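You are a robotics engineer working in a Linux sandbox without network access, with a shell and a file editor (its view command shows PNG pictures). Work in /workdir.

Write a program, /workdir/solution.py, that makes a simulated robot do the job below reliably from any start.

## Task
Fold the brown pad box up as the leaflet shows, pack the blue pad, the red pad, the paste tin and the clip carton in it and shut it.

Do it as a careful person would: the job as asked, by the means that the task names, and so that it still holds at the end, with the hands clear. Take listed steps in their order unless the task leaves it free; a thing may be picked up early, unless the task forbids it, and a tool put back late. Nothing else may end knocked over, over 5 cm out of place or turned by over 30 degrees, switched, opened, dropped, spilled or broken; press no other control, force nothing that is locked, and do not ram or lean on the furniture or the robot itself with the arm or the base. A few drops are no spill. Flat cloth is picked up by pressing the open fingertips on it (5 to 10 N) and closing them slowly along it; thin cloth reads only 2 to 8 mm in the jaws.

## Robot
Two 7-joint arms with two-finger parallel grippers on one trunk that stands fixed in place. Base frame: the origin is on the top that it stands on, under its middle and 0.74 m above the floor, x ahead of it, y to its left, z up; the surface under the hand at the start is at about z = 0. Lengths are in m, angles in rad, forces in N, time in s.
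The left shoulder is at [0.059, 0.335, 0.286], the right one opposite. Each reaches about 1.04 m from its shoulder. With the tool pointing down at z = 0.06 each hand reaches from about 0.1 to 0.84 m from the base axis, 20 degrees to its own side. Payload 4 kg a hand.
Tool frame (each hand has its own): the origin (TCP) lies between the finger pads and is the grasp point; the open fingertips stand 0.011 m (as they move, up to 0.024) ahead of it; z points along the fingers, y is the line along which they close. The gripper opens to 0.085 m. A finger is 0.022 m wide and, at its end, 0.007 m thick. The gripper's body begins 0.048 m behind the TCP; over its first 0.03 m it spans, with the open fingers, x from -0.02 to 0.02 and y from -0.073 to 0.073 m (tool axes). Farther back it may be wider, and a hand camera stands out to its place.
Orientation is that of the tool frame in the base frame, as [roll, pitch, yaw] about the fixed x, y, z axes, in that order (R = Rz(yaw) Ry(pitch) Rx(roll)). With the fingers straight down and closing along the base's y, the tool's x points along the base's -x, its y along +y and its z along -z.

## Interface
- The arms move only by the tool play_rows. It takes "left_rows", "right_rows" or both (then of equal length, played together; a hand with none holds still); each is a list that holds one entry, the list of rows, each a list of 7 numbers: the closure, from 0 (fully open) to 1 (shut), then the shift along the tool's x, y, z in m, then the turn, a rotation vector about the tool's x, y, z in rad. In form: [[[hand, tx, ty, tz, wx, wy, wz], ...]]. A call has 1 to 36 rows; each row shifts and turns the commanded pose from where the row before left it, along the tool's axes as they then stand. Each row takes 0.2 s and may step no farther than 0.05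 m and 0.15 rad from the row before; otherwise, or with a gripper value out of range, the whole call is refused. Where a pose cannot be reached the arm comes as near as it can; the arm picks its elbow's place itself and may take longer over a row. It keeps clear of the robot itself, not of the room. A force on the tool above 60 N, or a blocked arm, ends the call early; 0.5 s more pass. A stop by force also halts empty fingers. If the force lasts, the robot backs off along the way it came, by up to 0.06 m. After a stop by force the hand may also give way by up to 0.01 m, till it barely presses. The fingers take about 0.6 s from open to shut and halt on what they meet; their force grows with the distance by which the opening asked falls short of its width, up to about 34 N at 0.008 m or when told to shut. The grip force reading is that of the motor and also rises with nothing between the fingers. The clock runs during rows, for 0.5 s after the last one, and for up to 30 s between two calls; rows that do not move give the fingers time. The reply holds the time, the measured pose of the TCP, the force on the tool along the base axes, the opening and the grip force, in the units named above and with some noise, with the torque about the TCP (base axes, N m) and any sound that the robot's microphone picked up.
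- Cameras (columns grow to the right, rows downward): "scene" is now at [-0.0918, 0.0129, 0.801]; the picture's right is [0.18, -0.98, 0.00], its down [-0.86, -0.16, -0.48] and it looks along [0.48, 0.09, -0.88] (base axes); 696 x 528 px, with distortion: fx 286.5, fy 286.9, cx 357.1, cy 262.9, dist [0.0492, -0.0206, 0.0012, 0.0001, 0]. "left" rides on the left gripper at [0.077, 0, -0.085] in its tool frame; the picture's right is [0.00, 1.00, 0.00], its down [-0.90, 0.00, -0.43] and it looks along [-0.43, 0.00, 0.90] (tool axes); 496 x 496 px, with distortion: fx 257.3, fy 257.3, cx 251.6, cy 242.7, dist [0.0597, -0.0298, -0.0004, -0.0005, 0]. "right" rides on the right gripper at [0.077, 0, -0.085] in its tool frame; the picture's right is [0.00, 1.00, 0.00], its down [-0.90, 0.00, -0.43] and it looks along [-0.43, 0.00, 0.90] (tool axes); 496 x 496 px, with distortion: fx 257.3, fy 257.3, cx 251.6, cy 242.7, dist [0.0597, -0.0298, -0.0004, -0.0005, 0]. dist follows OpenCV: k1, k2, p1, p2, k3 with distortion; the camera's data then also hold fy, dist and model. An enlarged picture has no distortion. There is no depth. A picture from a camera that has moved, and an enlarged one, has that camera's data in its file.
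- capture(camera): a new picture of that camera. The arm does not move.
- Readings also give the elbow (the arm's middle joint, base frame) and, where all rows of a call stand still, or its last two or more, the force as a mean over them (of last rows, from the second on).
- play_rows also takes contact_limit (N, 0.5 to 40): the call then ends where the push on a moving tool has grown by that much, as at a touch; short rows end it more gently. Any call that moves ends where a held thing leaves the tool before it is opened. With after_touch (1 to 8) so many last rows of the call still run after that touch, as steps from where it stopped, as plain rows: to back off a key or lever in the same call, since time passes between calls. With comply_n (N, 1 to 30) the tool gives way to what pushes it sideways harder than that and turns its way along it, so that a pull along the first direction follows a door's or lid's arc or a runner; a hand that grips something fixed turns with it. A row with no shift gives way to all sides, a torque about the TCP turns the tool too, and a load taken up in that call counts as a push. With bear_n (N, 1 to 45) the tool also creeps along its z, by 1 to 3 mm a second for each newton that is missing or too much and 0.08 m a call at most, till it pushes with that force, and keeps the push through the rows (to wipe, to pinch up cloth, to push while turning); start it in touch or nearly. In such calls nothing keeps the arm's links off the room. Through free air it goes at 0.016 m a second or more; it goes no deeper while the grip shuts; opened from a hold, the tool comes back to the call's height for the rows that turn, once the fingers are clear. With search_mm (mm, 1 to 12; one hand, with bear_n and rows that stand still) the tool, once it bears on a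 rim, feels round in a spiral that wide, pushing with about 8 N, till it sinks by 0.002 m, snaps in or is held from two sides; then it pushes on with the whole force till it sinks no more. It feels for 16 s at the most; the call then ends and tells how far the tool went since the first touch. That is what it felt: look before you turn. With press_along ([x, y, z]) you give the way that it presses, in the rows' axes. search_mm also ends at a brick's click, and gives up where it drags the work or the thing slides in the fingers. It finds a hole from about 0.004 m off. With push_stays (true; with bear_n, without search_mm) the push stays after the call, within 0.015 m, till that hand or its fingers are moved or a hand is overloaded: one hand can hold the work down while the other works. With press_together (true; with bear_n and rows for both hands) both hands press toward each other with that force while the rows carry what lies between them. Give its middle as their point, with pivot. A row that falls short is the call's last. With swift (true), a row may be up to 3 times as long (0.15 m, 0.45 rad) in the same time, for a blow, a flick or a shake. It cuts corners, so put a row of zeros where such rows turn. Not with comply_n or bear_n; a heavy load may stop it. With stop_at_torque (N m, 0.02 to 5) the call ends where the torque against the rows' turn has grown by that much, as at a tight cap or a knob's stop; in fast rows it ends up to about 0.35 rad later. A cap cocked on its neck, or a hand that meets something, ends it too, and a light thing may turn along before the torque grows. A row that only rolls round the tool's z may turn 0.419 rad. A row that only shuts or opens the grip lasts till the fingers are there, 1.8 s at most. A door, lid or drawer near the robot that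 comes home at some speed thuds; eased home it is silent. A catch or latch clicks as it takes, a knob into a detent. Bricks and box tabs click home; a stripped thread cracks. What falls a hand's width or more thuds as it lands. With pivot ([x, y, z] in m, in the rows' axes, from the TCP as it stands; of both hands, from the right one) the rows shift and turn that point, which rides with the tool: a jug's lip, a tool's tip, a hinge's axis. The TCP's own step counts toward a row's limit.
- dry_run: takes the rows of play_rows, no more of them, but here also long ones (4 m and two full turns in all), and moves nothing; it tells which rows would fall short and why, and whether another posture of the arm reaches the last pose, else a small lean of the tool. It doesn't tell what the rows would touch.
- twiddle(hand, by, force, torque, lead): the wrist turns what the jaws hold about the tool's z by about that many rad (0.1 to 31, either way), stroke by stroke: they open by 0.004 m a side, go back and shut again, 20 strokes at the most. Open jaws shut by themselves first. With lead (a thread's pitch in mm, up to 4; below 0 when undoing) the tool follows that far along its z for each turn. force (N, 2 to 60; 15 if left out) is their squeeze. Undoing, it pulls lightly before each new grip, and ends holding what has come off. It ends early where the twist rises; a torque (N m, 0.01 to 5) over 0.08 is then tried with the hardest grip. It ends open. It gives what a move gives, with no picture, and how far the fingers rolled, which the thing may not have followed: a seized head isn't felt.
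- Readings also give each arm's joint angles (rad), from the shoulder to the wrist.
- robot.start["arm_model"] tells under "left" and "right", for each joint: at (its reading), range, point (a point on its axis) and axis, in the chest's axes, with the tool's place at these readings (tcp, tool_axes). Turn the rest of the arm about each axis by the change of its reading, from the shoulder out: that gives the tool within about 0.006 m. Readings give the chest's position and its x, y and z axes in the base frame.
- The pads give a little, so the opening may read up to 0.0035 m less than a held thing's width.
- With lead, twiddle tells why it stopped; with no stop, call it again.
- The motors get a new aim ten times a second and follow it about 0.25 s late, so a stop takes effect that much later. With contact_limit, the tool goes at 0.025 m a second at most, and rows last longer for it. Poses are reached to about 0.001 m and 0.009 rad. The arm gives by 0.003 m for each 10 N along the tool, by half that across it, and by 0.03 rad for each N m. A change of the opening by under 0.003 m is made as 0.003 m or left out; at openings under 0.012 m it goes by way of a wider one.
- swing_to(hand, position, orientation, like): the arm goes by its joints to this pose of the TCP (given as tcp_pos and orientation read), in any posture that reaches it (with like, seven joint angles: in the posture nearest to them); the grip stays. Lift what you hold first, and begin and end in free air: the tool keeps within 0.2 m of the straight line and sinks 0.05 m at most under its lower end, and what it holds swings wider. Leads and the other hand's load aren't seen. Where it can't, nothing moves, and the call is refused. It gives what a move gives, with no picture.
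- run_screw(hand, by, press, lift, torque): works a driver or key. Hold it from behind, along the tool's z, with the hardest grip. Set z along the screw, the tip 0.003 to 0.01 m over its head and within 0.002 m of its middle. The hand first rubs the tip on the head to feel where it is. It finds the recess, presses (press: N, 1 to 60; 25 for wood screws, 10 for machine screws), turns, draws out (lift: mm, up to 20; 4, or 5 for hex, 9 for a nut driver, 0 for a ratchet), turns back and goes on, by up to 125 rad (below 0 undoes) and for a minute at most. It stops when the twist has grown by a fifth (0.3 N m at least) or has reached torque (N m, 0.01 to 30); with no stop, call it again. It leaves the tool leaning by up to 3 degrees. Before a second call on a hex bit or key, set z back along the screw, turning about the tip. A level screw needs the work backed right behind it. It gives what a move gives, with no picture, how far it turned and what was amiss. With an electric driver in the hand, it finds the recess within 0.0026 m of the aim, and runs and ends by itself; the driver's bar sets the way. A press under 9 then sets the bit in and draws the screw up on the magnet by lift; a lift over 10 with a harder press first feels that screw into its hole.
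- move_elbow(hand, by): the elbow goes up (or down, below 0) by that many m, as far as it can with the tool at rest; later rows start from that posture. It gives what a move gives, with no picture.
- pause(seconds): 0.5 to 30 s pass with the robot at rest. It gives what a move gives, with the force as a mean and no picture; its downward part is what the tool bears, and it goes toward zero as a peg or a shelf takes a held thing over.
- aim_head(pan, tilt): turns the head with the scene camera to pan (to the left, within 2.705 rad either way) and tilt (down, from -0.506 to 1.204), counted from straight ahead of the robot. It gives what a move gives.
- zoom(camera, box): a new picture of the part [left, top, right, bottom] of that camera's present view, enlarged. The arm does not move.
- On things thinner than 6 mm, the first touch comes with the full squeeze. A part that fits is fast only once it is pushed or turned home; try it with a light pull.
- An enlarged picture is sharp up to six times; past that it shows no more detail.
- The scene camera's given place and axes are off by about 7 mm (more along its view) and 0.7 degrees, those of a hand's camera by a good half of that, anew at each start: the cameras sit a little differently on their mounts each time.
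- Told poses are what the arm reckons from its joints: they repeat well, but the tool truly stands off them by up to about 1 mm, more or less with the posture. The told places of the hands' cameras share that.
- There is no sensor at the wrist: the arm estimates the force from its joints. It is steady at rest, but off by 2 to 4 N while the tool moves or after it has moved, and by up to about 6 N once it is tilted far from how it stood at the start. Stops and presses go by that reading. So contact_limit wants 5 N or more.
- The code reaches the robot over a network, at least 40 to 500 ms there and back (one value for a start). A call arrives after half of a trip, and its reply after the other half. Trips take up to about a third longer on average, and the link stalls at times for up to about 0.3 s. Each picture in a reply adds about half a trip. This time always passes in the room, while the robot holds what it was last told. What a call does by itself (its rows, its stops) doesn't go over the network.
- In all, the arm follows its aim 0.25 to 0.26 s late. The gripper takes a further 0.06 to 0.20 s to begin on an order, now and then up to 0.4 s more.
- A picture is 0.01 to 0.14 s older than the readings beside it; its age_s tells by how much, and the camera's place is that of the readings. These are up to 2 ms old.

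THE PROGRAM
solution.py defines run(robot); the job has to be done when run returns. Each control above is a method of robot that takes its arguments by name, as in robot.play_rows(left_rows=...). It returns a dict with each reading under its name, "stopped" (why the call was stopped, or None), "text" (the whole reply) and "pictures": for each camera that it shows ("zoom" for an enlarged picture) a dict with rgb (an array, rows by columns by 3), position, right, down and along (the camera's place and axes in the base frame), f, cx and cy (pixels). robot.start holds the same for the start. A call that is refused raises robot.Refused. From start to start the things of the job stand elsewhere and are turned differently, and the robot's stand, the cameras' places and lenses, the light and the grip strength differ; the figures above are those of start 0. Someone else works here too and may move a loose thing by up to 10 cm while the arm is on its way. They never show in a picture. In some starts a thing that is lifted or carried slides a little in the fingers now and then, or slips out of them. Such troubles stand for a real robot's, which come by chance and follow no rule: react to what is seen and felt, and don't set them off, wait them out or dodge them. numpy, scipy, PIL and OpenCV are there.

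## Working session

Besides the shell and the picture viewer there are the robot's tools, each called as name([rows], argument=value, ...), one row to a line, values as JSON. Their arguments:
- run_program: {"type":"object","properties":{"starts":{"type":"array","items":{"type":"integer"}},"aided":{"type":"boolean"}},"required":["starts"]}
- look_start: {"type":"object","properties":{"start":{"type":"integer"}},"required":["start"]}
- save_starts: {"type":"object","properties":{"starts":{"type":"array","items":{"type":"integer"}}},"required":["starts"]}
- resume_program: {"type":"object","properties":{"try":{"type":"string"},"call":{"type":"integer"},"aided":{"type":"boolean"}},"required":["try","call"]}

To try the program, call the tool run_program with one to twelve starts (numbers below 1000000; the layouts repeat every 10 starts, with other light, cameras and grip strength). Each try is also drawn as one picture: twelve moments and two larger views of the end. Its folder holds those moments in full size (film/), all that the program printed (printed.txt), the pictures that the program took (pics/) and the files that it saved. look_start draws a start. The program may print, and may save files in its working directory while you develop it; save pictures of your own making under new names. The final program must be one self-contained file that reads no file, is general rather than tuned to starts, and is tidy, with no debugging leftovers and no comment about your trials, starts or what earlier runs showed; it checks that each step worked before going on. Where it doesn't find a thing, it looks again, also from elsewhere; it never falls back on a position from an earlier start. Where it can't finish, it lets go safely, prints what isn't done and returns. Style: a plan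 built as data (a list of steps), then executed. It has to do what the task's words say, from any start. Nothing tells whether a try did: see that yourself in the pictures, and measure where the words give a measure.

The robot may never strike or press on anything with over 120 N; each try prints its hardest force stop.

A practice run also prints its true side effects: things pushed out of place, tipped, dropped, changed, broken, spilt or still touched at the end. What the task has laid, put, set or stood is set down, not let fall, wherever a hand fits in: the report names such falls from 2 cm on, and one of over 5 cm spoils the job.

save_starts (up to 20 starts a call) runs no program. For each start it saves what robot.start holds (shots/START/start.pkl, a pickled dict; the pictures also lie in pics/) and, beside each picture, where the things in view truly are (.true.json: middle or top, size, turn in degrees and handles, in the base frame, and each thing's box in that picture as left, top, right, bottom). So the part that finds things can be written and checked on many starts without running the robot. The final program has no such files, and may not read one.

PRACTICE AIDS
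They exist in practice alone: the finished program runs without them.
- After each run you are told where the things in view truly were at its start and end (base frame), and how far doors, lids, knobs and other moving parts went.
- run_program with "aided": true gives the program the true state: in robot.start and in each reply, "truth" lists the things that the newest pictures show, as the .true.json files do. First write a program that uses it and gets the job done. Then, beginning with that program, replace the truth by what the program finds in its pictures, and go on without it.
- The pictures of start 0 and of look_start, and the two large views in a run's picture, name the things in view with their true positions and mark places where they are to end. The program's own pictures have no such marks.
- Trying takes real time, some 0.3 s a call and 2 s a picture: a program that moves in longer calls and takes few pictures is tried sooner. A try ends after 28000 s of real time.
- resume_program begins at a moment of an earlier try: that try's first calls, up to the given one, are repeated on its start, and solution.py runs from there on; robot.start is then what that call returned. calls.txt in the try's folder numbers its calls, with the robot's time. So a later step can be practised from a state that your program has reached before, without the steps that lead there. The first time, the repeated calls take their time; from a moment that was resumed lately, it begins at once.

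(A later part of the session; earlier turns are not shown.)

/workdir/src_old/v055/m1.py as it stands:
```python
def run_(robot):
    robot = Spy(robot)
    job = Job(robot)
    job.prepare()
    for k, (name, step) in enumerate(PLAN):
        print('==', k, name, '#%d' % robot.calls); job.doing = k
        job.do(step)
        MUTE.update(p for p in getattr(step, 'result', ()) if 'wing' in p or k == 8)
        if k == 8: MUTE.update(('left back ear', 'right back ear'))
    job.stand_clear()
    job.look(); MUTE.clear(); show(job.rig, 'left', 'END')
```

```bash
cd /workdir && for s in 152 153 155 156; do echo "=========== $s"; sed -n '/SABOTAGE/,$p' runs/078*start$s/printed.txt | grep -v "THING\|refused\|room" | cut -c1-170 | head -48; done
```

```text
=========== 152
  SABOTAGE
   SEE 0.77 err [ 0.1 -0.   0.2] moved 0.013 | [65, 34, 47, 102, 98] 326 | [62, 38, 43, 102, 98] 316 | [63, 36, 44, 102, 98] 339 #642
  REST    B63 L37 T54 | lag [0 0 0] F [ 0 -1  3] w0 | 0.401 -0.212 -45 #642 1104s
   AGAIN
  costs ['1.1', '1.2', '1.2']
   left z[ 0.17  0.25 -0.95] x[-1.   0.  -0.2] 0 c0.2 right z[-0.5  -0.22 -0.84] x[-0.  -1.   0.3] 0 c0.8
  sett1754 B63 L37 T53 | lag [0 0 0] F [ 3  1 -1] w0 | 0.400 -0.211 -45 #650 1142s
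  brin1807 B20 L72 T54 | lag [1 0 2] F [-1  0  6] w0 | 0.400 -0.211 -44 #653 1146s
   STOP stopped in row 11 (left hand): the force on the tool changed by as much as was asked; the commanded pose now lies on the row's line, as far along as the tool got
  brin1808 B32 L70 T54 | lag [0 0 0] F [-2  2  6] w0 | 0.406 -0.217 -44 #654 1150s
  the left hand was stopped
   SEE 0.75 err [ 0.8 -0.2 -0.5] moved 0.009 | [47, 43, 55, 103, 100] 259 | [48, 40, 45, 104, 97] 276 | [46, 43, 32, 105, 100] 274 | [46, 44, 37, 102, 101] 278 | [46, 43,
  REST    B46 L43 T54 | lag [ 0  1 -2] F [0 1 2] w0 | 0.403 -0.215 -44 #659 1152s
   AGAIN
slide [ 0.403 -0.216  5.497] -> [ 0.375 -0.2    5.498] [('right', (0, 0.119, 0.03))]
  perf1937 B46 L43 T54 | lag [0 0 0] F [2 1 0] w30 | 0.403 -0.215 -45 #667 1190s
  perf1939 B45 L43 T54 | lag [0 1 0] F [ 2  0 -1] w3 | 0.375 -0.199 -45 #669 1194s
  costs ['1.3', '1.4', '1.4']
   left z[ 0.17 -0.46 -0.87] x[-0.  -0.9  0.5] 0 c0.4 right z[-0.5   0.22 -0.84] x[0.  1.  0.3] 0 c0.9
  sett1754 B45 L42 T54 | lag [1 0 0] F [ 4  2 -1] w0 | 0.374 -0.198 -45 #684 1219s
  brin1807 B51 L50 T54 | lag [0 1 0] F [0 0 1] w0 | 0.373 -0.197 -45 #687 1223s
  brin1808 B91 L44 T53 | lag [-1  0  0] F [-4 -1  4] w0 | 0.373 -0.197 -45 #688 1226s
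  stan1840 B73 L44 T53 | lag [0 0 0] F [2 0 0] w0 | 0.382 -0.208 -45 #689 1227s
  take1847 B72 L45 T54 | lag [ 1 -1 -1] F [3 1 0] w0 | 0.382 -0.208 -45 #690 1233s
  tuck1779 B76 L43 T54 | lag [0 0 0] F [-4 -1 -1] w0 | 0.383 -0.209 -45 #691 1235s
  tuck1781 B75 L43 T54 | lag [0 0 0] F [1 2 0] w0 | 0.383 -0.209 -45 #692 1236s
  tuck1781 B75 L43 T54 | lag [0 0 0] F [2 1 1] w0 | 0.383 -0.209 -45 #693 1238s
  tuck1781 B75 L43 T54 | lag [0 0 0] F [2 1 1] w0 | 0.383 -0.209 -45 #694 1239s
  tuck1781 B75 L43 T54 | lag [1 0 0] F [2 1 2] w0 | 0.383 -0.209 -45 #695 1240s
  tuck1781 B75 L43 T54 | lag [ 1  0 -1] F [3 0 0] w0 | 0.383 -0.209 -45 #696 1241s
  tuck1781 B75 L43 T54 | lag [1 0 0] F [3 1 1] w0 | 0.383 -0.209 -45 #697 1242s
  tuck1784 B91 L32 T67 | lag [-7 -1 22] F [-32   4  40] w0 | 0.390 -0.218 -48 #699 1246s
  tuck1787 B85 L78 T-61 | lag [ 4 -1 11] F [-2 -1 17] w0 | 0.390 -0.218 -48 #701 1249s
  tuck1788 B85 L77 T-57 | lag [0 1 0] F [-1 -1  1] w0 | 0.390 -0.218 -48 #702 1251s
   SEE 0.65 err [ 8.2 -0.1 -0. ] moved 0.037 | [75, 47, 55, 103, 98] 160 | [64, 74, -1, 88, 89] 174 | [87, 46, 9, 95, 97] 151 #707
  REST    B76 L62 T-14 | lag [ 1  1 -2] F [-1 -1  1] w0 | 0.382 -0.209 -48 #707 1254s
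   AGAIN
  costs ['1.5', '1.5', '1.5']
   left z[ 0.17  0.25 -0.95] x[-1.   0.  -0.2] 0 c0.6 right z[-0.5   0.   -0.87] x[-0. -1.  0.] 0 c0.9
   SEE 0.51 err [ 0.1 -0.5  0.6] moved 0.010 #715
   SEE 0.51 err [ 0.1 -0.5  0.6] moved 0.010 #718
   SEE 0.50 err [ 1.3  1.4 -1.4] moved 0.012 #727
   SEE 0.69 err [ 1.6 -0.4  0.1] moved 0.007 | [38, 38, 69, 97, 89, 89] 332 #733
slide [ 0.383 -0.21   5.446] -> [ 0.375 -0.2    5.498] [('left', (-0.03, -0.119, 0.03))]
  perf1937 B41 L37 T-8 | lag [0 0 0] F [1 1 2] w30 | 0.382 -0.209 -48 #740 1351s
  perf1939 B41 L37 T-8 | lag [1 0 0] F [0 3 4] w3 | 0.376 -0.201 -46 #742 1355s
  costs ['4.3', '4.4', '4.5']
   left z[ 0.   -0.47 -0.88] x[ 0.   0.9 -0.5] 0.025 c3.1 right z[-0.5   0.22 -0.84] x[0.  1.  0.3] 0 c0.7
=========== 153
  SABOTAGE
   SEE 0.75 err [-1.  -0.9 -0.1] moved 0.024 | [62, 34, 52, 90, 95] 357 | [62, 34, 43, 95, 110] 371 | [62, 34, 51, 89, 95] 362 #744
  REST    B61 L35 T43 | lag [-1  1  0] F [-1 -1  1] w0 | -0.160 -0.226 -2 #744 1131s
   AGAIN
  costs ['1.4', '1.4', '1.5']
   right z[ 0.17 -0.25 -0.95] x[-1.  -0.  -0.2] 0 c0.5 left z[-0.5  -0.22 -0.84] x[ 0.   1.  -0.3] 0 c0.9
  sett1754 B61 L35 T43 | lag [0 1 0] F [ 0 -2 -1] w0 | -0.163 -0.226 -2 #752 1162s
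  brin1807 B49 L41 T43 | lag [0 1 0] F [ 0 -1  2] w0 | -0.163 -0.226 -2 #755 1166s
  brin1808 B83 L36 T43 | lag [-1  0  0] F [-5  0 -1] w0 | -0.161 -0.226 -2 #756 1169s
  stan1840 B76 L36 T43 | lag [-1  0  0] F [-2 -4  1] w0 | -0.156 -0.226 -2 #757 1170s
    >> left hand out of reach, approached as far as the arm can: row 10 (row 10: the arm would meet the other arm; short by 0.013 m and 0.0 rad)
  take1847 B76 L36 T43 | lag [66  0 63] F [ 0 -2  0] w0 | -0.156 -0.226 -2 #758 1172s
  tuck1779 B77 L35 T43 | lag [0 0 0] F [-1  1 -1] w0 | -0.153 -0.226 -2 #759 1174s
  tuck1781 B77 L35 T43 | lag [66  0 63] F [ 0 -2  1] w0 | -0.153 -0.226 -2 #760 1175s
  tuck1781 B77 L35 T43 | lag [66  1 63] F [ 1 -2  0] w0 | -0.153 -0.226 -2 #761 1176s
  tuck1781 B77 L35 T43 | lag [66  0 63] F [ 0 -3 -1] w0 | -0.153 -0.226 -2 #762 1177s
  tuck1781 B77 L35 T43 | lag [66 -1 63] F [ 0 -2  1] w0 | -0.153 -0.226 -2 #763 1178s
  tuck1781 B77 L35 T43 | lag [66  1 62] F [ 0 -3  0] w0 | -0.153 -0.226 -2 #764 1179s
  tuck1781 B77 L35 T43 | lag [66  0 64] F [ 0 -2  1] w0 | -0.153 -0.226 -2 #765 1180s
  tuck1784 B90 L74 T43 | lag [1 0 1] F [1 0 4] w0 | -0.152 -0.226 -2 #767 1182s
  tuck1787 B89 L86 T36 | lag [0 0 4] F [ 3 -2 13] w0 | -0.153 -0.226 -2 #769 1185s
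  tuck1788 B90 L76 T35 | lag [-1  0  0] F [1 0 1] w0 | -0.153 -0.226 -2 #770 1187s
    >> left hand out of reach, approached as far as the arm can: row 2 (row 2: the arm would meet the other arm; short by 0.012 m and 0.0 rad)
   SEE 0.71 err [ 0.7 -0.1  0.5] moved 0.013 | [84, 51, 51, 95, 97] 298 | [89, 44, 59, 99, 103] 279 | [87, 47, 56, 95, 101] 269 #775
  REST    B77 L62 T35 | lag [0 1 0] F [0 0 2] w0 | -0.153 -0.226 -2 #775 1189s
   AGAIN
  costs ['1.6', '1.7', '1.7']
   right z[ 0.17  0.   -0.98] x[-1.   0.  -0.2] 0.025 c0.5 left z[-0.5  -0.22 -0.84] x[ 0.   1.  -0.3] 0.025 c1.1
   SEE 0.52 err [-1.8 -0.8  0.2] moved 0.003 #785
   SEE 0.53 err [-1.9 -0.8  0.1] moved 0.003 #788
   SEE 0.50 err [-6.3  3.4 -2.4] moved 0.017 #798
   SEE 0.73 err [-1.4  0.2  0.4] moved 0.001 | [56, 38, 47, 3, 109, 102, 104] 215 #801
slide [-0.153 -0.226  6.256] -> [-0.175 -0.225  6.283] [('left', (0.03, 0.119, 0.03))]
   SEE 0.68 err [-2.  -0.7  0.5] moved 0.001 #809
  perf1937 B51 L45 T35 | lag [ 0  0 -1] F [ 0 -2  0] w30 | -0.152 -0.226 -2 #810 1290s
  perf1939 B51 L45 T35 | lag [1 0 0] F [ 3 -3  1] w3 | -0.172 -0.227 1 #812 1293s
  costs ['1.7', '1.7', '1.8']
   right z[ 0.17  0.25 -0.95] x[-1.   0.  -0.2] 0 c0.6 left z[-0.5  -0.22 -0.84] x[ 0.   1.  -0.3] 0 c1.1
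   swing off like by 0.16 [ 0.517  0.035 -0.175  1.916 -1.276  0.105  1.649] [ 0.669  0.029 -0.019  1.924 -1.345  0.102  1.712]
   swing off like by 0.16 [ 0.607 -0.026 -0.278  2.056 -1.976 -0.503  1.806] [ 0.769 -0.028 -0.124  2.057 -1.978 -0.515  1.81 ]
  sett1754 B51 L45 T35 | lag [1 0 0] F [ 2 -3  1] w0 | -0.173 -0.227 1 #839 1356s
  brin1807 B51 L45 T35 | lag [ 1 -1  0] F [0 2 0] w0 | -0.173 -0.226 1 #842 1359s
  brin1808 B87 L45 T35 | lag [-1  0  0] F [-3  3  2] w0 | -0.173 -0.226 1 #843 1362s
  stan1840 B77 L44 T35 | lag [0 0 0] F [-2 -3  1] w0 | -0.166 -0.227 1 #844 1363s
    >> left hand out of reach, approached as far as the arm can: row 13 (row 13: the arm would meet the other arm; short by 0.007 m and 0.0 rad)
  take1847 B77 L44 T35 | lag [31  0 77] F [ 0 -2  1] w0 | -0.166 -0.227 2 #845 1366s
  tuck1779 B78 L45 T35 | lag [ 0  0 -1] F [-2  2  0] w0 | -0.163 -0.226 1 #846 1368s
  tuck1781 B78 L45 T35 | lag [30  0 76] F [ 1 -2  1] w0 | -0.163 -0.226 1 #847 1369s
=========== 155
  SABOTAGE
   SEE 0.78 err [-0.8 -0.7 -0.1] moved 0.018 | [59, 39, 47, 99, 88] 391 | [60, 39, 48, 100, 88] 392 #738
  REST    B60 L37 T48 | lag [ 0 -1  0] F [ 0  0 -2] w0 | -0.158 -0.203 -15 #738 1095s
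   AGAIN
  costs ['1.8', '1.8', '1.9']
   right z[ 0.17  0.46 -0.87] x[-0.  -0.9 -0.5] 0.025 c0.7 left z[-0.5  -0.22 -0.84] x[ 0.   1.  -0.3] 0.025 c1.1
   SEE 0.63 err [-1.6 -1.5 -0.1] moved 0.001 #749
  sett1754 B50 L37 T48 | lag [0 1 0] F [ 1  1 -1] w0 | -0.160 -0.203 -15 #750 1148s
   SEE 0.51 err [-0.9 -4.2  0.3] moved 0.006 #752
  brin1807 B57 L43 T48 | lag [ 0  0 -1] F [-1  2  0] w0 | -0.160 -0.203 -15 #753 1152s
  brin1808 B91 L38 T48 | lag [-3  0  0] F [-7  0  1] w0 | -0.158 -0.203 -15 #754 1155s
  stan1840 B83 L38 T48 | lag [0 0 0] F [0 1 0] w0 | -0.152 -0.208 -18 #755 1156s
    >> left hand out of reach, approached as far as the arm can: row 8 (row 8: the arm would meet the other arm; short by 0.007 m and 0.0 rad)
  take1847 B83 L38 T48 | lag [66  4 42] F [-1  0  1] w0 | -0.152 -0.208 -18 #756 1158s
  tuck1779 B81 L39 T48 | lag [ 0  0 -1] F [-2  0 -3] w0 | -0.148 -0.210 -20 #757 1159s
  tuck1781 B81 L39 T48 | lag [66  5 41] F [0 1 2] w0 | -0.148 -0.210 -20 #758 1160s
  tuck1781 B81 L39 T48 | lag [66  5 41] F [0 0 1] w0 | -0.148 -0.210 -20 #759 1161s
  tuck1781 B81 L39 T48 | lag [66  5 41] F [-1  0  0] w0 | -0.148 -0.210 -20 #760 1162s
  tuck1781 B81 L39 T48 | lag [66  5 41] F [-2  0  1] w0 | -0.148 -0.210 -20 #761 1163s
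  tuck1781 B81 L39 T48 | lag [66  6 41] F [-1  1  1] w0 | -0.148 -0.210 -20 #762 1164s
  tuck1781 B81 L39 T48 | lag [66  6 41] F [-1  1  1] w0 | -0.148 -0.210 -20 #763 1165s
  tuck1784 B91 L75 T48 | lag [1 0 0] F [1 3 2] w0 | -0.148 -0.210 -20 #765 1168s
  tuck1787 B90 L86 T30 | lag [ 0 -1  4] F [ 3  1 16] w0 | -0.148 -0.210 -20 #767 1171s
  tuck1788 B90 L76 T37 | lag [0 0 0] F [ 1  1 -1] w0 | -0.148 -0.210 -20 #768 1172s
    >> left hand out of reach, approached as far as the arm can: row 2 (row 2: the arm would meet the other arm; short by 0.005 m and 0.0 rad)
   SEE 0.68 err [-1.6 -1.6  0.8] moved 0.026 | [86, 48, 54, 99, 88] 216 | [86, 49, 22, 91, 97] 227 | [86, 49, 29, 98, 93] 218 #773
  REST    B76 L62 T37 | lag [ 0 -1 -1] F [ 0  0 -2] w0 | -0.148 -0.210 -20 #773 1174s
   AGAIN
  costs ['2.5', '2.6', '2.6']
   right z[ 0.17  0.46 -0.87] x[-1.   0.1 -0.2] 0.025 c0.9 left z[-0.5  -0.22 -0.84] x[ 0.   1.  -0.3] 0.025 c1.6
   SEE 0.60 err [-2.6 -1.6  1. ] moved 0.002 #781
  sett1754 B51 L46 T37 | lag [1 0 0] F [2 1 2] w0 | -0.150 -0.210 -19 #782 1212s
   SEE 0.58 err [-9.1  0.3  1.2] moved 0.011 #784
  brin1807 B51 L46 T37 | lag [0 1 0] F [ 0 -2  0] w0 | -0.151 -0.209 -19 #785 1215s
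  brin1808 B77 L46 T37 | lag [0 1 0] F [-5  1 -1] w0 | -0.151 -0.209 -19 #786 1218s
  stan1840 B76 L46 T37 | lag [0 0 0] F [0 1 1] w0 | -0.151 -0.209 -19 #787 1219s
    >> left hand out of reach, approached as far as the arm can: row 7 (row 7: the arm would meet the other arm; short by 0.01 m and 0.0 rad)
  take1847 B76 L46 T37 | lag [65  1 23] F [-1  1  0] w0 | -0.151 -0.209 -19 #788 1221s
  tuck1779 B75 L46 T37 | lag [1 1 0] F [-3  2 -2] w0 | -0.147 -0.212 -19 #789 1222s
  tuck1781 B74 L46 T37 | lag [65  1 23] F [-2  2  0] w0 | -0.147 -0.212 -19 #790 1223s
  tuck1781 B74 L46 T37 | lag [65  2 23] F [-1  1  1] w0 | -0.147 -0.212 -19 #791 1225s
  tuck1781 B74 L46 T37 | lag [65  1 22] F [-2  1  0] w0 | -0.147 -0.212 -19 #792 1226s
  tuck1781 B74 L46 T37 | lag [65  1 23] F [-1  1  0] w0 | -0.147 -0.212 -19 #793 1227s
  tuck1781 B74 L46 T37 | lag [65  1 23] F [-1  0  1] w0 | -0.147 -0.212 -19 #794 1228s
  tuck1781 B74 L46 T37 | lag [65  1 23] F [-1  0  1] w0 | -0.147 -0.212 -19 #795 1228s
  tuck1784 B87 L78 T37 | lag [1 1 0] F [ 1 -1  2] w0 | -0.146 -0.212 -21 #797 1231s
  tuck1787 B87 L88 T35 | lag [1 0 3] F [ 3  0 13] w0 | -0.147 -0.212 -21 #799 1234s
  tuck1788 B87 L80 T37 | lag [-1  1  0] F [0 0 0] w0 | -0.147 -0.212 -21 #800 1235s
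=========== 156
  SABOTAGE
   SEE 0.78 err [ 0.2  0.  -0.7] moved 0.015 | [65, 33, 55, 105, 98] 325 | [63, 37, 49, 105, 98] 323 | [64, 35, 52, 81, 98] 333 #613
  REST    B64 L35 T52 | lag [-1  0 -1] F [ 1 -1  0] w0 | 0.405 -0.211 -42 #613 1053s
   AGAIN
  costs ['1.2', '1.3', '1.3']
   left z[ 0.17  0.   -0.98] x[-1.   0.  -0.2] 0 c0.4 right z[-0.5  -0.22 -0.84] x[-0.  -1.   0.3] 0 c0.8
  sett1754 B64 L35 T52 | lag [1 0 0] F [ 3  1 -2] w0 | 0.404 -0.211 -43 #621 1090s
   SEE 0.74 err [-2.2 -0.3 -0.1] moved 0.003 #623
  brin1807 B35 L57 T52 | lag [ 0 -1  2] F [ 0 -1  6] w0 | 0.403 -0.210 -43 #624 1094s
   STOP stopped in row 10 (left hand): the force on the tool changed by as much as was asked; the commanded pose now lies on the row's line, as far along as the tool got
  brin1808 B48 L52 T52 | lag [0 0 0] F [ 1 -1  3] w0 | 0.406 -0.214 -43 #625 1097s
  the left hand was stopped
   SEE 0.79 err [-0.8  0.1 -0. ] moved 0.003 | [55, 33, 52, 81, 99] 304 | [55, 34, 44, 100, 98] 319 | [56, 35, 20, 102, 105] 314 | [55, 33, 55, 100, 98] 323 #630
  REST    B53 L35 T52 | lag [ 0  0 -2] F [0 1 0] w0 | 0.404 -0.212 -43 #630 1100s
   AGAIN
slide [ 0.403 -0.211 -0.748] -> [ 0.375 -0.2   -0.785] [('right', (0, 0.119, 0.03))]
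  perf1937 B50 L35 T52 | lag [0 0 0] F [0 1 0] w30 | 0.404 -0.212 -43 #638 1138s
  perf1939 B50 L35 T52 | lag [-1  0  0] F [1 0 0] w3 | 0.377 -0.202 -44 #640 1142s
   SEE 0.79 err [-2.1  0.2 -0.4] moved 0.003 #645
  costs ['1.3', '1.3', '1.4']
   left z[ 0.17 -0.46 -0.87] x[-0.  -0.9  0.5] 0 c0.4 right z[-0.5   0.22 -0.84] x[0.  1.  0.3] 0 c0.9
   SEE 0.77 err [-2.9  0.2 -0.2] moved 0.001 #654
  sett1754 B50 L35 T52 | lag [1 0 0] F [3 2 1] w0 | 0.376 -0.200 -44 #655 1167s
   SEE 0.80 err [-3.7  0.2  0.2] moved 0.004 #657
  brin1807 B58 L40 T52 | lag [0 0 0] F [ 2  0 -1] w0 | 0.375 -0.199 -44 #658 1170s
  brin1808 B91 L37 T52 | lag [-1 -1  0] F [-3  0  2] w0 | 0.375 -0.199 -44 #659 1174s
  stan1840 B82 L37 T52 | lag [0 0 0] F [-1  2  1] w0 | 0.381 -0.205 -44 #660 1175s
  take1847 B82 L66 T79 | lag [1 0 1] F [1 0 3] w0 | 0.381 -0.205 -44 #661 1181s
  tuck1779 B84 L64 T80 | lag [-1  0 -1] F [-1  0 -3] w0 | 0.381 -0.205 -44 #662 1182s
  tuck1781 B85 L64 T88 | lag [2 0 2] F [3 1 3] w0 | 0.381 -0.205 -44 #663 1183s
  tuck1781 B85 L66 T100 | lag [3 0 1] F [4 1 3] w0 | 0.381 -0.205 -44 #664 1184s
  tuck1781 B83 L69 T113 | lag [5 0 2] F [7 1 3] w0 | 0.381 -0.205 -44 #665 1186s
  tuck1781 B84 L70 T118 | lag [4 0 2] F [6 1 4] w0 | 0.381 -0.204 -44 #666 1187s
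  tuck1781 B84 L70 T118 | lag [3 0 1] F [5 2 3] w0 | 0.381 -0.204 -44 #667 1188s
  tuck1781 B85 L70 T118 | lag [3 0 1] F [3 2 3] w0 | 0.381 -0.204 -44 #668 1189s
  tuck1784 B89 L39 T133 | lag [ 0 -1 10] F [-4  1 15] w0 | 0.400 -0.227 -48 #670 1192s
  tuck1787 B90 L51 T88 | lag [ 3  0 16] F [-4  1 24] w0 | 0.400 -0.227 -48 #672 1196s
  tuck1788 B88 L52 T89 | lag [1 0 5] F [0 0 8] w0 | 0.400 -0.228 -48 #673 1198s
   SEE 0.79 err [-0.8  0.   0.4] moved 0.052 | [72, 51, 71, 98, 75] 303 #678
  REST    B72 L50 T71 | lag [ 0 -1 -1] F [ 1  0 -1] w0 | 0.400 -0.228 -48 #678 1202s
   AGAIN
  costs ['1.4', '1.5', '1.5']
   left z[ 0.17  0.   -0.98] x[-1.   0.  -0.2] 0 c0.5 right z[-0.5  -0.22 -0.84] x[ 0.   1.  -0.3] 0 c0.9
   SEE 0.58 err [-10.2  -0.4  -0.2] moved 0.010 #688
  sett1754 B50 L38 T71 | lag [ 1  1 -1] F [ 2  1 -1] w0 | 0.393 -0.220 -47 #689 1249s
   SEE 0.66 err [-12.1  -0.9   0. ] moved 0.017 #691
  the box has moved
   SEE 0.79 err [-2.  -0.5 -0.3] moved 0.011 | [51, 36, 72, 98, 99] 347 | [51, 35, 74, 94, 98] 352 #695
```

```bash
cd /workdir && sed -n '140,491p' src/d_strokes.py
```

```text
        """The other hand takes hold."""
        spot = helper.keys[1]
        helper.move(*[spot._replace(at=spot.at + UP * height) for height in (0.012, 0.002)])
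        helper.bear(self.hold)

    def choices(self):
        """(penalty, orientation, place) for each way of doing it."""
        raise NotImplementedError

    def keys(self, axes, place):
        """The poses that stand for the whole stroke."""
        raise NotImplementedError

    def twist(self, place, spots):
        """A penalty for each spot, by how readily the box would turn when held there."""
        return norm(spots, axis=1) * 3

    def helper(self, box):
        return Hold(self.spots, self.swept(box))

    def swept(self, box):
        return np.vstack([box.folded(stage).standing() for stage in ({}, *self.stages)])

    def obstacles(self, box):
        return [(box.standing(), 0)] + [(box.folded(stage).standing(self.moving), FINGERTIPS) for stage in self.stages]

    def menus(self, box):
        """The options of each hand that takes part, in the box's own frame."""
        box = box.moved(ORIGIN.place)
        helper, own = self.helper(box), self.menu(box)
        return [own] if helper is None else [own, own if helper is self else helper.menu(box)]

    def menu(self, box):
        options = []
        for penalty, axes, place in self.choices():
            keys = self.keys(axes, place)
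            options.append(Option(penalty, [hovering(keys[0], self.hover)] + keys, axes, place))
        return make_menu(options, self.obstacles(box))


class Hold(Stroke):
    """Shut fingers that press the box on the bench."""

    def __init__(self, spots, around):
        self.spots, self.around = spots, around

    def choices(self):
        return [(penalty, axes, spot) for penalty, axes in free_leans((0, 15, 28, 40)) for spot in self.spots]

    def keys(self, axes, place):
        return [stylus(np.array([*place, CARD]), axes, UP)]

    def obstacles(self, box):
        return [(box.standing(), 0), (self.around, 0)]


class Crease(Stroke):
    """Take a flat flap up by its edge and fold it past upright, so that it keeps a set."""

    outside, hold = 0.009, 40
    easing = (35, 60), (1, 0.6)  # the share of the push along the flap that is kept at these angles

    def __init__(self, flap, places, over, rest, spots=BASE_SPOTS, carried=(), press=0, edge=13):
        self.flap, self.places, self.over, self.spots, self.press, self.edge = flap, places, over, spots, press, edge
        self.moving = (flap, *carried)
        self.hinge, self.out = (np.array([*pair, 0.0]) for pair in PANELS[flap][1:3])
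        self.length = max(((ORIGIN.spread(name, PANELS[name].outline) - self.hinge) @ self.out).max() for name in self.moving)
        self.stages = [{}, {flap: 60}, {flap: over}]
        self.result = {flap: rest}

    def choices(self):
        """Fingers that lean over the flap hold its edge less well."""
        return [(penalty + 0.3 * (camera % 2) - lean / 7, axes, place)
                for camera, lean, place in itertools.product(range(4), (0, -7), self.places)
                for penalty, axes in square_leans(self.out, SIDEWAYS, (lean,), [camera])]

    def twist(self, place, spots):
        return (((spots - self.hinge[:2]) @ np.cross(UP, self.out)[:2] - place) / 0.055) ** 2

    def outcomes(self):
        """The ears on a side may have been bent back."""
        ears = {name: -28 for name in self.moving if "ear" in name}
        return super().outcomes() + [{**self.result, **ears}] * bool(ears)

    def tip(self, axes, place, s, z):
        """The tip s out from the hinge and z over the bench."""
        return stylus(self.hinge + np.cross(UP, self.out) * place + self.out * s + UP * z, axes, self.out, UP)

    @staticmethod
    def under(radius, degrees):
        """(s, z) of a point on the flap's outer face."""
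        c, s = np.cos(rad(degrees)), np.sin(rad(degrees))
        return radius * c + CARD / 2 * s, CARD / 2 + radius * s - CARD / 2 * c

    def thrust(self, push, degrees):
        return push * np.interp(degrees, *self.easing)

    def lifting(self, push, degrees):
        """Where to send the tip so that it pushes along the flap and carries its edge by friction."""
        c, s = np.cos(rad(degrees)), np.sin(rad(degrees))
        along = self.thrust(push, degrees)
        across = 0.35 * self.edge * np.interp(degrees, (0, 12, 35, 60), (0.2, 1, 1, 0.7))
        return self.under(self.length, degrees) + (along * np.array([-c, -s]) + across * np.array([-s, c])) / STIFFNESS

    def tipping(self):
        angles = np.linspace(80, self.over, 9)
        return [self.under(self.length * np.interp(a, (110, 140), (0.6, 0.9)), a) for a in angles]

    def keys(self, axes, place):
        spots = [(self.length + self.outside, 0), self.under(0.7 * self.length, 60), self.tipping()[-1]]
        return [self.tip(axes, place, *spot) for spot in spots]

    def follow(self, hand, spots, beyond):
        hand.move(*[self.tip(hand.axes, hand.place, s + beyond, z) for s, z in spots])

    def lift(self, hand, push):
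        """Carry the edge up by friction. Tells how far beyond its expected place the edge lies, or None if it slipped."""
        outside, pushing = self.length + self.outside, self.length - push / STIFFNESS[0]
        self.follow(hand, [(outside, 0.014), (outside, 0.003), (outside - 0.002, -0.003), (self.length, -0.003),
                           (pushing, -0.003), (pushing, -0.003)], 0)
        beyond = hand.lag() @ self.out - push / STIFFNESS[0]
        for angles in ((2, 2), (3, 3), (9, 15), (21, 27, 33)):
            self.follow(hand, [self.lifting(push, a) for a in angles], beyond)
            felt = hand.force() @ (self.out * np.cos(rad(angles[-1])) + UP * np.sin(rad(angles[-1])))
            wanted = self.thrust(push, angles[-1])
            if felt < 0.3 * wanted:
                return None
            s, z = self.lifting(push, angles[-1]) + [beyond + hand.lag() @ self.out, hand.lag()[2]]
            beyond -= np.clip((wanted - felt) / 1800, -0.002, 0.004)
        self.follow(hand, [self.lifting(push, a) for a in (40, 47, 54, 60)], beyond)
        return float(np.clip(s - np.sqrt(max(self.length ** 2 - z ** 2, 0)), -0.003, 0.003))

    def lies_flat(self, box):
        return box.folds[self.flap] < 15

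    def loosen(self, hand):
        for push in self.edge * np.array([1, 1.25, 1.5]):
            beyond = self.lift(hand, push)
            if beyond is not None:
                return beyond
            hand.shift(UP * 0.006)
        raise Stuck(f"the {self.flap} slipped off the fingertip")

    def work(self, hand, helper):
        beyond = self.loosen(hand) if self.lies_flat(hand.job.box) else 0.0
        print('   beyond', beyond)  #D
        # The flap stays a little raised, so the tip can now come under it.
        self.follow(hand, [(self.length + 0.005, z) for z in (self.lifting(self.edge, 60)[1], 0.003)], beyond)
        idle = hand.force()[2]
        depth = self.length * np.sin(rad(22)) - 0.004
        scoop = [np.subtract(self.under(self.length - 0.003, a), (0, depth)) for a in range(22, 60, 7)]
        self.follow(hand, scoop + self.tipping(), beyond)
        if self.press:
            hand.bear(self.press, idle)
        self.follow(hand, self.tipping()[::-2] + [(0.03, 0.7 * self.length)], beyond)


class TopCrease(Crease):
    """The top of the front wall has two creases. Either may give, but under a light push it is the one next to the wall."""

    easing = (12, 22), (1, 0.55)

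    def __init__(self):
        super().__init__("rim", (0, 0.03, -0.03), 140, 64, carried=("inner", "front"), edge=20)

    def lies_flat(self, box):
        return box.folds["rim"] + box.folds["inner"] < 15

    def outcomes(self):
        return super().outcomes() + [{"rim": 10, "inner": 44}]

    def done(self, folds):
        return folds["rim"] + folds["inner"] > 45


class TuckCrease(Crease):
    """With too little set the tuck would miss the tray; with too much it would not spring against the wall to hold the lid."""

    slack = 7

    def __init__(self):
        super().__init__("tuck", (0, 0.04, -0.04, 0.075, -0.075), 108, 46, TUCK_SPOTS, edge=21)


class Ear(Stroke):
    """Sweep an ear round its hinge, well past square."""

    back, hold = -58, 28

    def __init__(self, ear, over):
        self.ear, self.over, self.panel = ear, over, PANELS[ear]
        self.length = np.ptp(self.panel.outline, axis=0)[0]
        self.moving = (ear,)
        self.stages = [{}, {ear: 10}, {ear: 80}, {ear: over}]
        self.result = {ear: 0.6 * (over - 27)}

    def turned(self, degrees):
        return ORIGIN.folded({self.panel.parent: 88, self.ear: degrees})

    def choices(self):
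        """Fingers that lean over the ear would press it down on the bench."""
        normals = np.array([self.turned(degrees).way(0, 0, -1, self.ear) for degrees in (0, 35, 80, 115)])
        leans = [(max((normals @ axes[:, 2]).max(), 0), penalty, axes) for penalty, axes in free_leans((0, 10, 22, 34))]
        return [(penalty + 5 * over, axes, None) for over, penalty, axes in leans if over < 0.19]

    def against(self, axes, degrees, off=0.0):
        """The tip low on the ear and far from its hinge, where the push does not bend the side over."""
        box, (v, u) = self.turned(degrees), self.panel.hinge
        radius = np.interp(degrees, (60, 110), (self.length - 0.01, 0.036))
        spot = box.at(v + radius * np.sign(v), 0.127 * np.sign(u), 0, self.ear)
        normal, down = box.way(0, 0, -1, self.ear), axes[:, 2]
        return stylus(spot + normal * (0.03 * max(normal @ down, 0) / -down[2] + off), axes, normal, UP)

    def keys(self, axes, place):
        return [self.against(axes, self.back, 0.004)] + [self.against(axes, a) for a in (10, 80, self.over)]

    def work(self, hand, helper):
        hand.move(hand.keys[1])
        hand.move(*[self.against(hand.axes, a) for a in np.linspace(-45, self.over, 15)], contact_limit=20)
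        hand.move(*[self.against(hand.axes, a) for a in np.linspace(self.over, 75, 5)[1:]], self.against(hand.axes, 70, 0.004))


class Raise(Stroke):
    """Pinch a standing flap and draw the wall that carries it up by it."""

    over, opening, aside = 100, 0.045, 0.0

    def __init__(self):
        self.stages = [self.folds(a) for a in (0, self.over / 2, self.over)]

    def keys(self, axes, place):
        return [self.closing(axes, place, 1)] + [self.pinching(axes, place, a) for a in (self.over / 2, self.over)]

    def closing(self, axes, place, share):
        """The jaws astride the flap, which at first may lean aside."""
        pose = self.pinching(axes, place, 0, share * self.opening)
        return pose._replace(at=pose.at + AHEAD * share * self.aside)

    def pinching(self, axes, place, angle, opening=0.0):
        start, now = (ORIGIN.folded(self.folds(a)) for a in (0, angle))
        axes = now.frame(self.carrier)[0] @ start.frame(self.carrier)[0].T @ axes
        return Pose(now.at(*self.spot(place), self.carrier) - axes[:, 2] * SHUT_REACH, axes, opening)

    def work(self, hand, helper):
        hand.move(hand.keys[1], step=0.025)
        hand.move(*[self.closing(hand.axes, hand.place, share) for share in (0.75, 0.5, 0.3, 0.1, 0, 0, 0)])
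        hand.move(*[self.pinching(hand.axes, hand.place, a) for a in np.linspace(0, self.over, 13)])
        hand.move(*[self.pinching(hand.axes, hand.place, a) for a in np.linspace(0.9, 0.6, 4) * self.over])
        self.let_go(hand)

    def let_go(self, hand):
        hand.grip(0.04)
        hand.withdraw(0.04)


class RaiseFront(Raise):
    moving, spots, carrier, opening, aside = FRONT_PARTS, MIDDLE_SPOTS, "inner", 0.056, 0.015
    result = {"front": 45, "rim": 50}

    def choices(self):
        return [(penalty, axes, place) for place in (0, 0.03, -0.03, 0.06, -0.06)
                for penalty, axes in square_leans(AHEAD, SIDEWAYS[:5], (0,), (1, 3))]

    def twist(self, place, spots):
        return ((spots[:, 1] - place) / 0.12) ** 2 + (0.064 - spots[:, 0]) * 8

    def folds(self, angle):
        return {"front": angle, "rim": 90 - 0.85 * angle}

    def spot(self, place):
        return 0.131, place, CARD / 2

    def done(self, folds):
        return folds["front"] > 30 and folds["rim"] + folds["inner"] > 30


class RaiseBack(Raise):
    moving, carrier, fair, over = LID_PARTS, "lid", 2.0, 76
    result = {"back": 25, "lid": 0}

    def choices(self):
        return [((lean + 28) ** 2 / 900 + (8 - tilt) / 20, turn(AHEAD, rad(tilt * side)) @ axes, side)
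                for side in (1, -1) for tilt in (8, 0) for lean in (-55, -45, -35, -25, -15, -5)
                for _, axes in square_leans(LEFT, (lean,), (0,), (1, 3))]

    def twist(self, place, spots):
        return ((spots[:, 1] - 0.05 * place) / 0.12) ** 2 + (spots[:, 0] + 0.064) * 8

    def folds(self, angle):
        return {"back": angle, "lid": -0.2 * angle}

    def spot(self, place):
        return -0.175, place * 0.1123, 0.019


class Pinch(Stroke):
    """One finger holds the front wall up while the other brings the inner wall down and its tabs home."""

    moving, spots = FRONT_PARTS, REAR_SPOTS
    hold = 38
    result = locks = {**dict.fromkeys(("front", "left side", "right side", "left front ear", "right front ear"), 89.5),
                      "rim": 81, "inner": 98}
    stages = [{}, {"front": 90}, {"front": 90, "rim": 100}, result]
    # (v, z) of the outer fingertip, outward lean, opening
    path = [(0.118, 0.022, 36, 0.085), (0.085, 0.03, 36, 0.085), (0.064, 0.037, 36, 0.085), (0.064, 0.037, 36, 0.043),
            (0.064, 0.034, 22, 0.038), (0.064, 0.028, 7, 0.033), (0.064, 0.018, 0, 0.029), (0.0645, 0.0045, 0, 0.029)]

    def choices(self):
        return [(penalty + abs(place), axes, place) for place in (0, 0.03, -0.03)
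                for penalty, axes in square_leans(AHEAD, SIDEWAYS[:5], (0,), (1, 3))]

    def twist(self, place, spots):
        return ((spots[:, 1] - place) / (0.06 - spots[:, 0])) ** 2

    @staticmethod
    def astride(axes, place, v, z, lean, opening):
        axes = turn(LEFT, rad(lean)) @ axes
        front = axes[:, 1] * np.sign(axes[0, 1])
        tip = np.array([v, place, z + FINGER_HALF_WIDTH * abs(axes[2, 0])])
        return Pose(tip - front * opening / 2 - axes[:, 2] * reach(opening), axes, opening)

    def keys(self, axes, place):
        return [self.astride(axes, place, *self.path[k]) for k in (0, 2, 5, 7)]

    def work(self, hand, helper):
        def astride(*spot):
            return self.astride(hand.axes, hand.place, *spot)

        hand.move(hand.keys[1])
        for a, b in zip(self.path, self.path[1:]):
            hand.move(*[astride(*spot) for spot in np.linspace(a, b, 7)[1:]])
        hand.move(*[astride(0.0655, 0.005, 0, opening) for opening in (0.026, 0.023, 0.02)])
        # The tabs rub hard on the base, so the arm helps the jaws by pulling away from the hand that holds.
        home = astride(0.0655, 0.005, 0, 0.01)._replace(opening=0)
        away = unit([0.06 - helper.place[0], hand.place - helper.place[1], 0])
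        for pull in (0, 0.008, 0.016, 0.023, 0.029, 0.035):
            hand.move(*[home._replace(at=home.at + away * pull)] * 3, step=0.005)
            if hand.opening() < 0.012 or hand.force() @ away < -36:
                break
        hand.move(home, step=0.005)
        hand.grip(0.035)
        # Without the click of its tabs the inner wall springs back, and would hang on a finger.
        if "click" not in hand.rig.reading["text"]:
            self.let_go(hand)

    def let_go(self, hand):
        hand.grip(FULL_OPENING)

    def done(self, folds):
        return folds["front"] > 80 and folds["rim"] + folds["inner"] > 160
```

```bash
cd /workdir && sed -n '666,756p' src/d_strokes.py; cat src/m1.py src/m8.py dev/mkres.py
```

```text
class Slide(Stroke):
    """Both hands press on the flat blank and take it through some places."""

    hold, tolerance = 10, 0.025
    spots = (grid((0.135, 0.085, 0.0, -0.085, -0.14, -0.2), (-0.09, 0, 0.09))
             + grid((0.085, 0, -0.085), (-0.138, 0.138)) + grid((-0.24,), (-0.07, 0, 0.07)))

    def __init__(self, box, places):
        self.steps = [Box([*box.local(Box(place).at(0, 0))[:2], place[2] - box.place[2]]) for place in places]
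        self.meetings = [(k, k) for k in range(len(places) + 1)]

    def choices(self):
        return [(penalty, axes, spot) for penalty, axes in free_leans((0, 25), 6) for spot in self.spots]

    def keys(self, axes, place):
        return [stylus(step.at(*place, CARD), axes, UP) for step in self.steps]

    def twist(self, place, spots):
        return (0.22 / np.maximum(norm(spots - place, axis=1), 0.01)) ** 3

    def helper(self, box):
        return self

    def perform(self, hand, helper):
        rig, paths = hand.rig, {}
        for one in (hand, helper):
            self.settle(one)
            depth = rig.aim[one.name].at[2] - one.keys[1].at[2]
            paths[one.name] = [pose._replace(at=pose.at + UP * depth) for pose in one.world(one.keys[1:])]
        count = int(max(norm(b.at - a.at) for path in paths.values() for a, b in zip(path, path[1:])) / 0.012) + 1
        ended = rig.play({name: [a._replace(at=at) for a, b in zip(path, path[1:])
                                 for at in np.linspace(a.at, b.at, count + 1)[1:]]
                          for name, path in paths.items()}, contact_limit=22)
        for one in (hand, helper): show(rig, one.name, 'drag')  #D
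        if not ended:
            raise Stuck("a fingertip caught on the bench")


class Tow(Slide):
    """One hand pinches a side that stands, and takes the box through some places."""

    tolerance = 0.008

    def __init__(self, box, places):
        super().__init__(box, places)
        self.sides = [side for side, name in ((1, "left side"), (-1, "right side")) if box.folds[name] > 60]

    def choices(self):
        return [(penalty, axes, (v, side * 0.119, 0.03)) for side in self.sides for v in (0, 0.03, -0.03)
                for penalty, axes in square_leans(LEFT, SIDEWAYS, (0,), (1, 3))]

    def keys(self, axes, place):
        turned = [step.frame()[0] @ axes for step in self.steps]
        return [Pose(step.at(*place) - axes[:, 2] * SHUT_REACH, axes, 0.03) for step, axes in zip(self.steps, turned)]

    def obstacles(self, box):
        return [(box.standing(), FINGERTIPS)] * 2

    def helper(self, box):
        return None

    def perform(self, hand):
        hand.move(hand.keys[1])
        hand.grip(0)
        hand.move(*[key._replace(opening=0) for key in hand.keys[1:]], step=0.015)
        self.let_go(hand)

    def let_go(self, hand):
        hand.grip(0.03)


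TRAY = np.array([[-0.066, -0.1135], [0.053, 0.1135]])  # (v, u) of the floor on which the lid's flaps do not come down
OVER_WALL = 0.06


def footprint(name, thing):
    """Points on and in the outline of a thing's underside."""
    outline = OUTLINES[name]
    flat = fill(outline.points[outline.vertices], 0.006)
    flat = flat[outside_by(outline, flat) < 1e-4]
    return flat @ turn(UP, thing.heading)[:, :2].T + thing.at


def in_box(box, thing):
    return Thing(box.local(thing.at), thing.heading - box.place[2])


def on_bench(box, thing):
    return Thing(box.at(*thing.at), thing.heading + box.place[2])


def run_(robot):
    job = Job(Spy(robot)); JOB.append(job)
    job.prepare()
    go_on(job, 0)
def run_(robot):
    job = Job(Spy(robot)); JOB.append(job); SABOTAGE[:] = [1 + int(robot.start['left_tcp_pos'][0] * 1e4) % 3]
    job.prepare()
    go_on(job, 0)
"""mkres.py RUN CALL 'code' : solution.py that goes on from a call of a run"""
import sys,glob,pickle,zlib,base64,os
run,call,code=sys.argv[1],int(sys.argv[2]),sys.argv[3]
f=[g for g in sorted(glob.glob(f'/workdir/runs/{run}/snap_*look.pkl')) if int(g.split('snap_')[1][:4])<=call+int(os.environ.get('AHEAD',0))][-1]
s=pickle.load(open(f,'rb')); s={k:s[k] for k in ('place','folds','firm','mounts','casts','state')}; s['call']=call
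open('/workdir/src/mr.py','w').write('def run_(robot):\n    job = resumed(robot, %r); rig = job.rig\n'%base64.b64encode(zlib.compress(pickle.dumps(s))).decode()+''.join('    '+l+'\n' for l in code.split('\n')))
print(f); os.system('sh /workdir/src/mk.sh mr')
```

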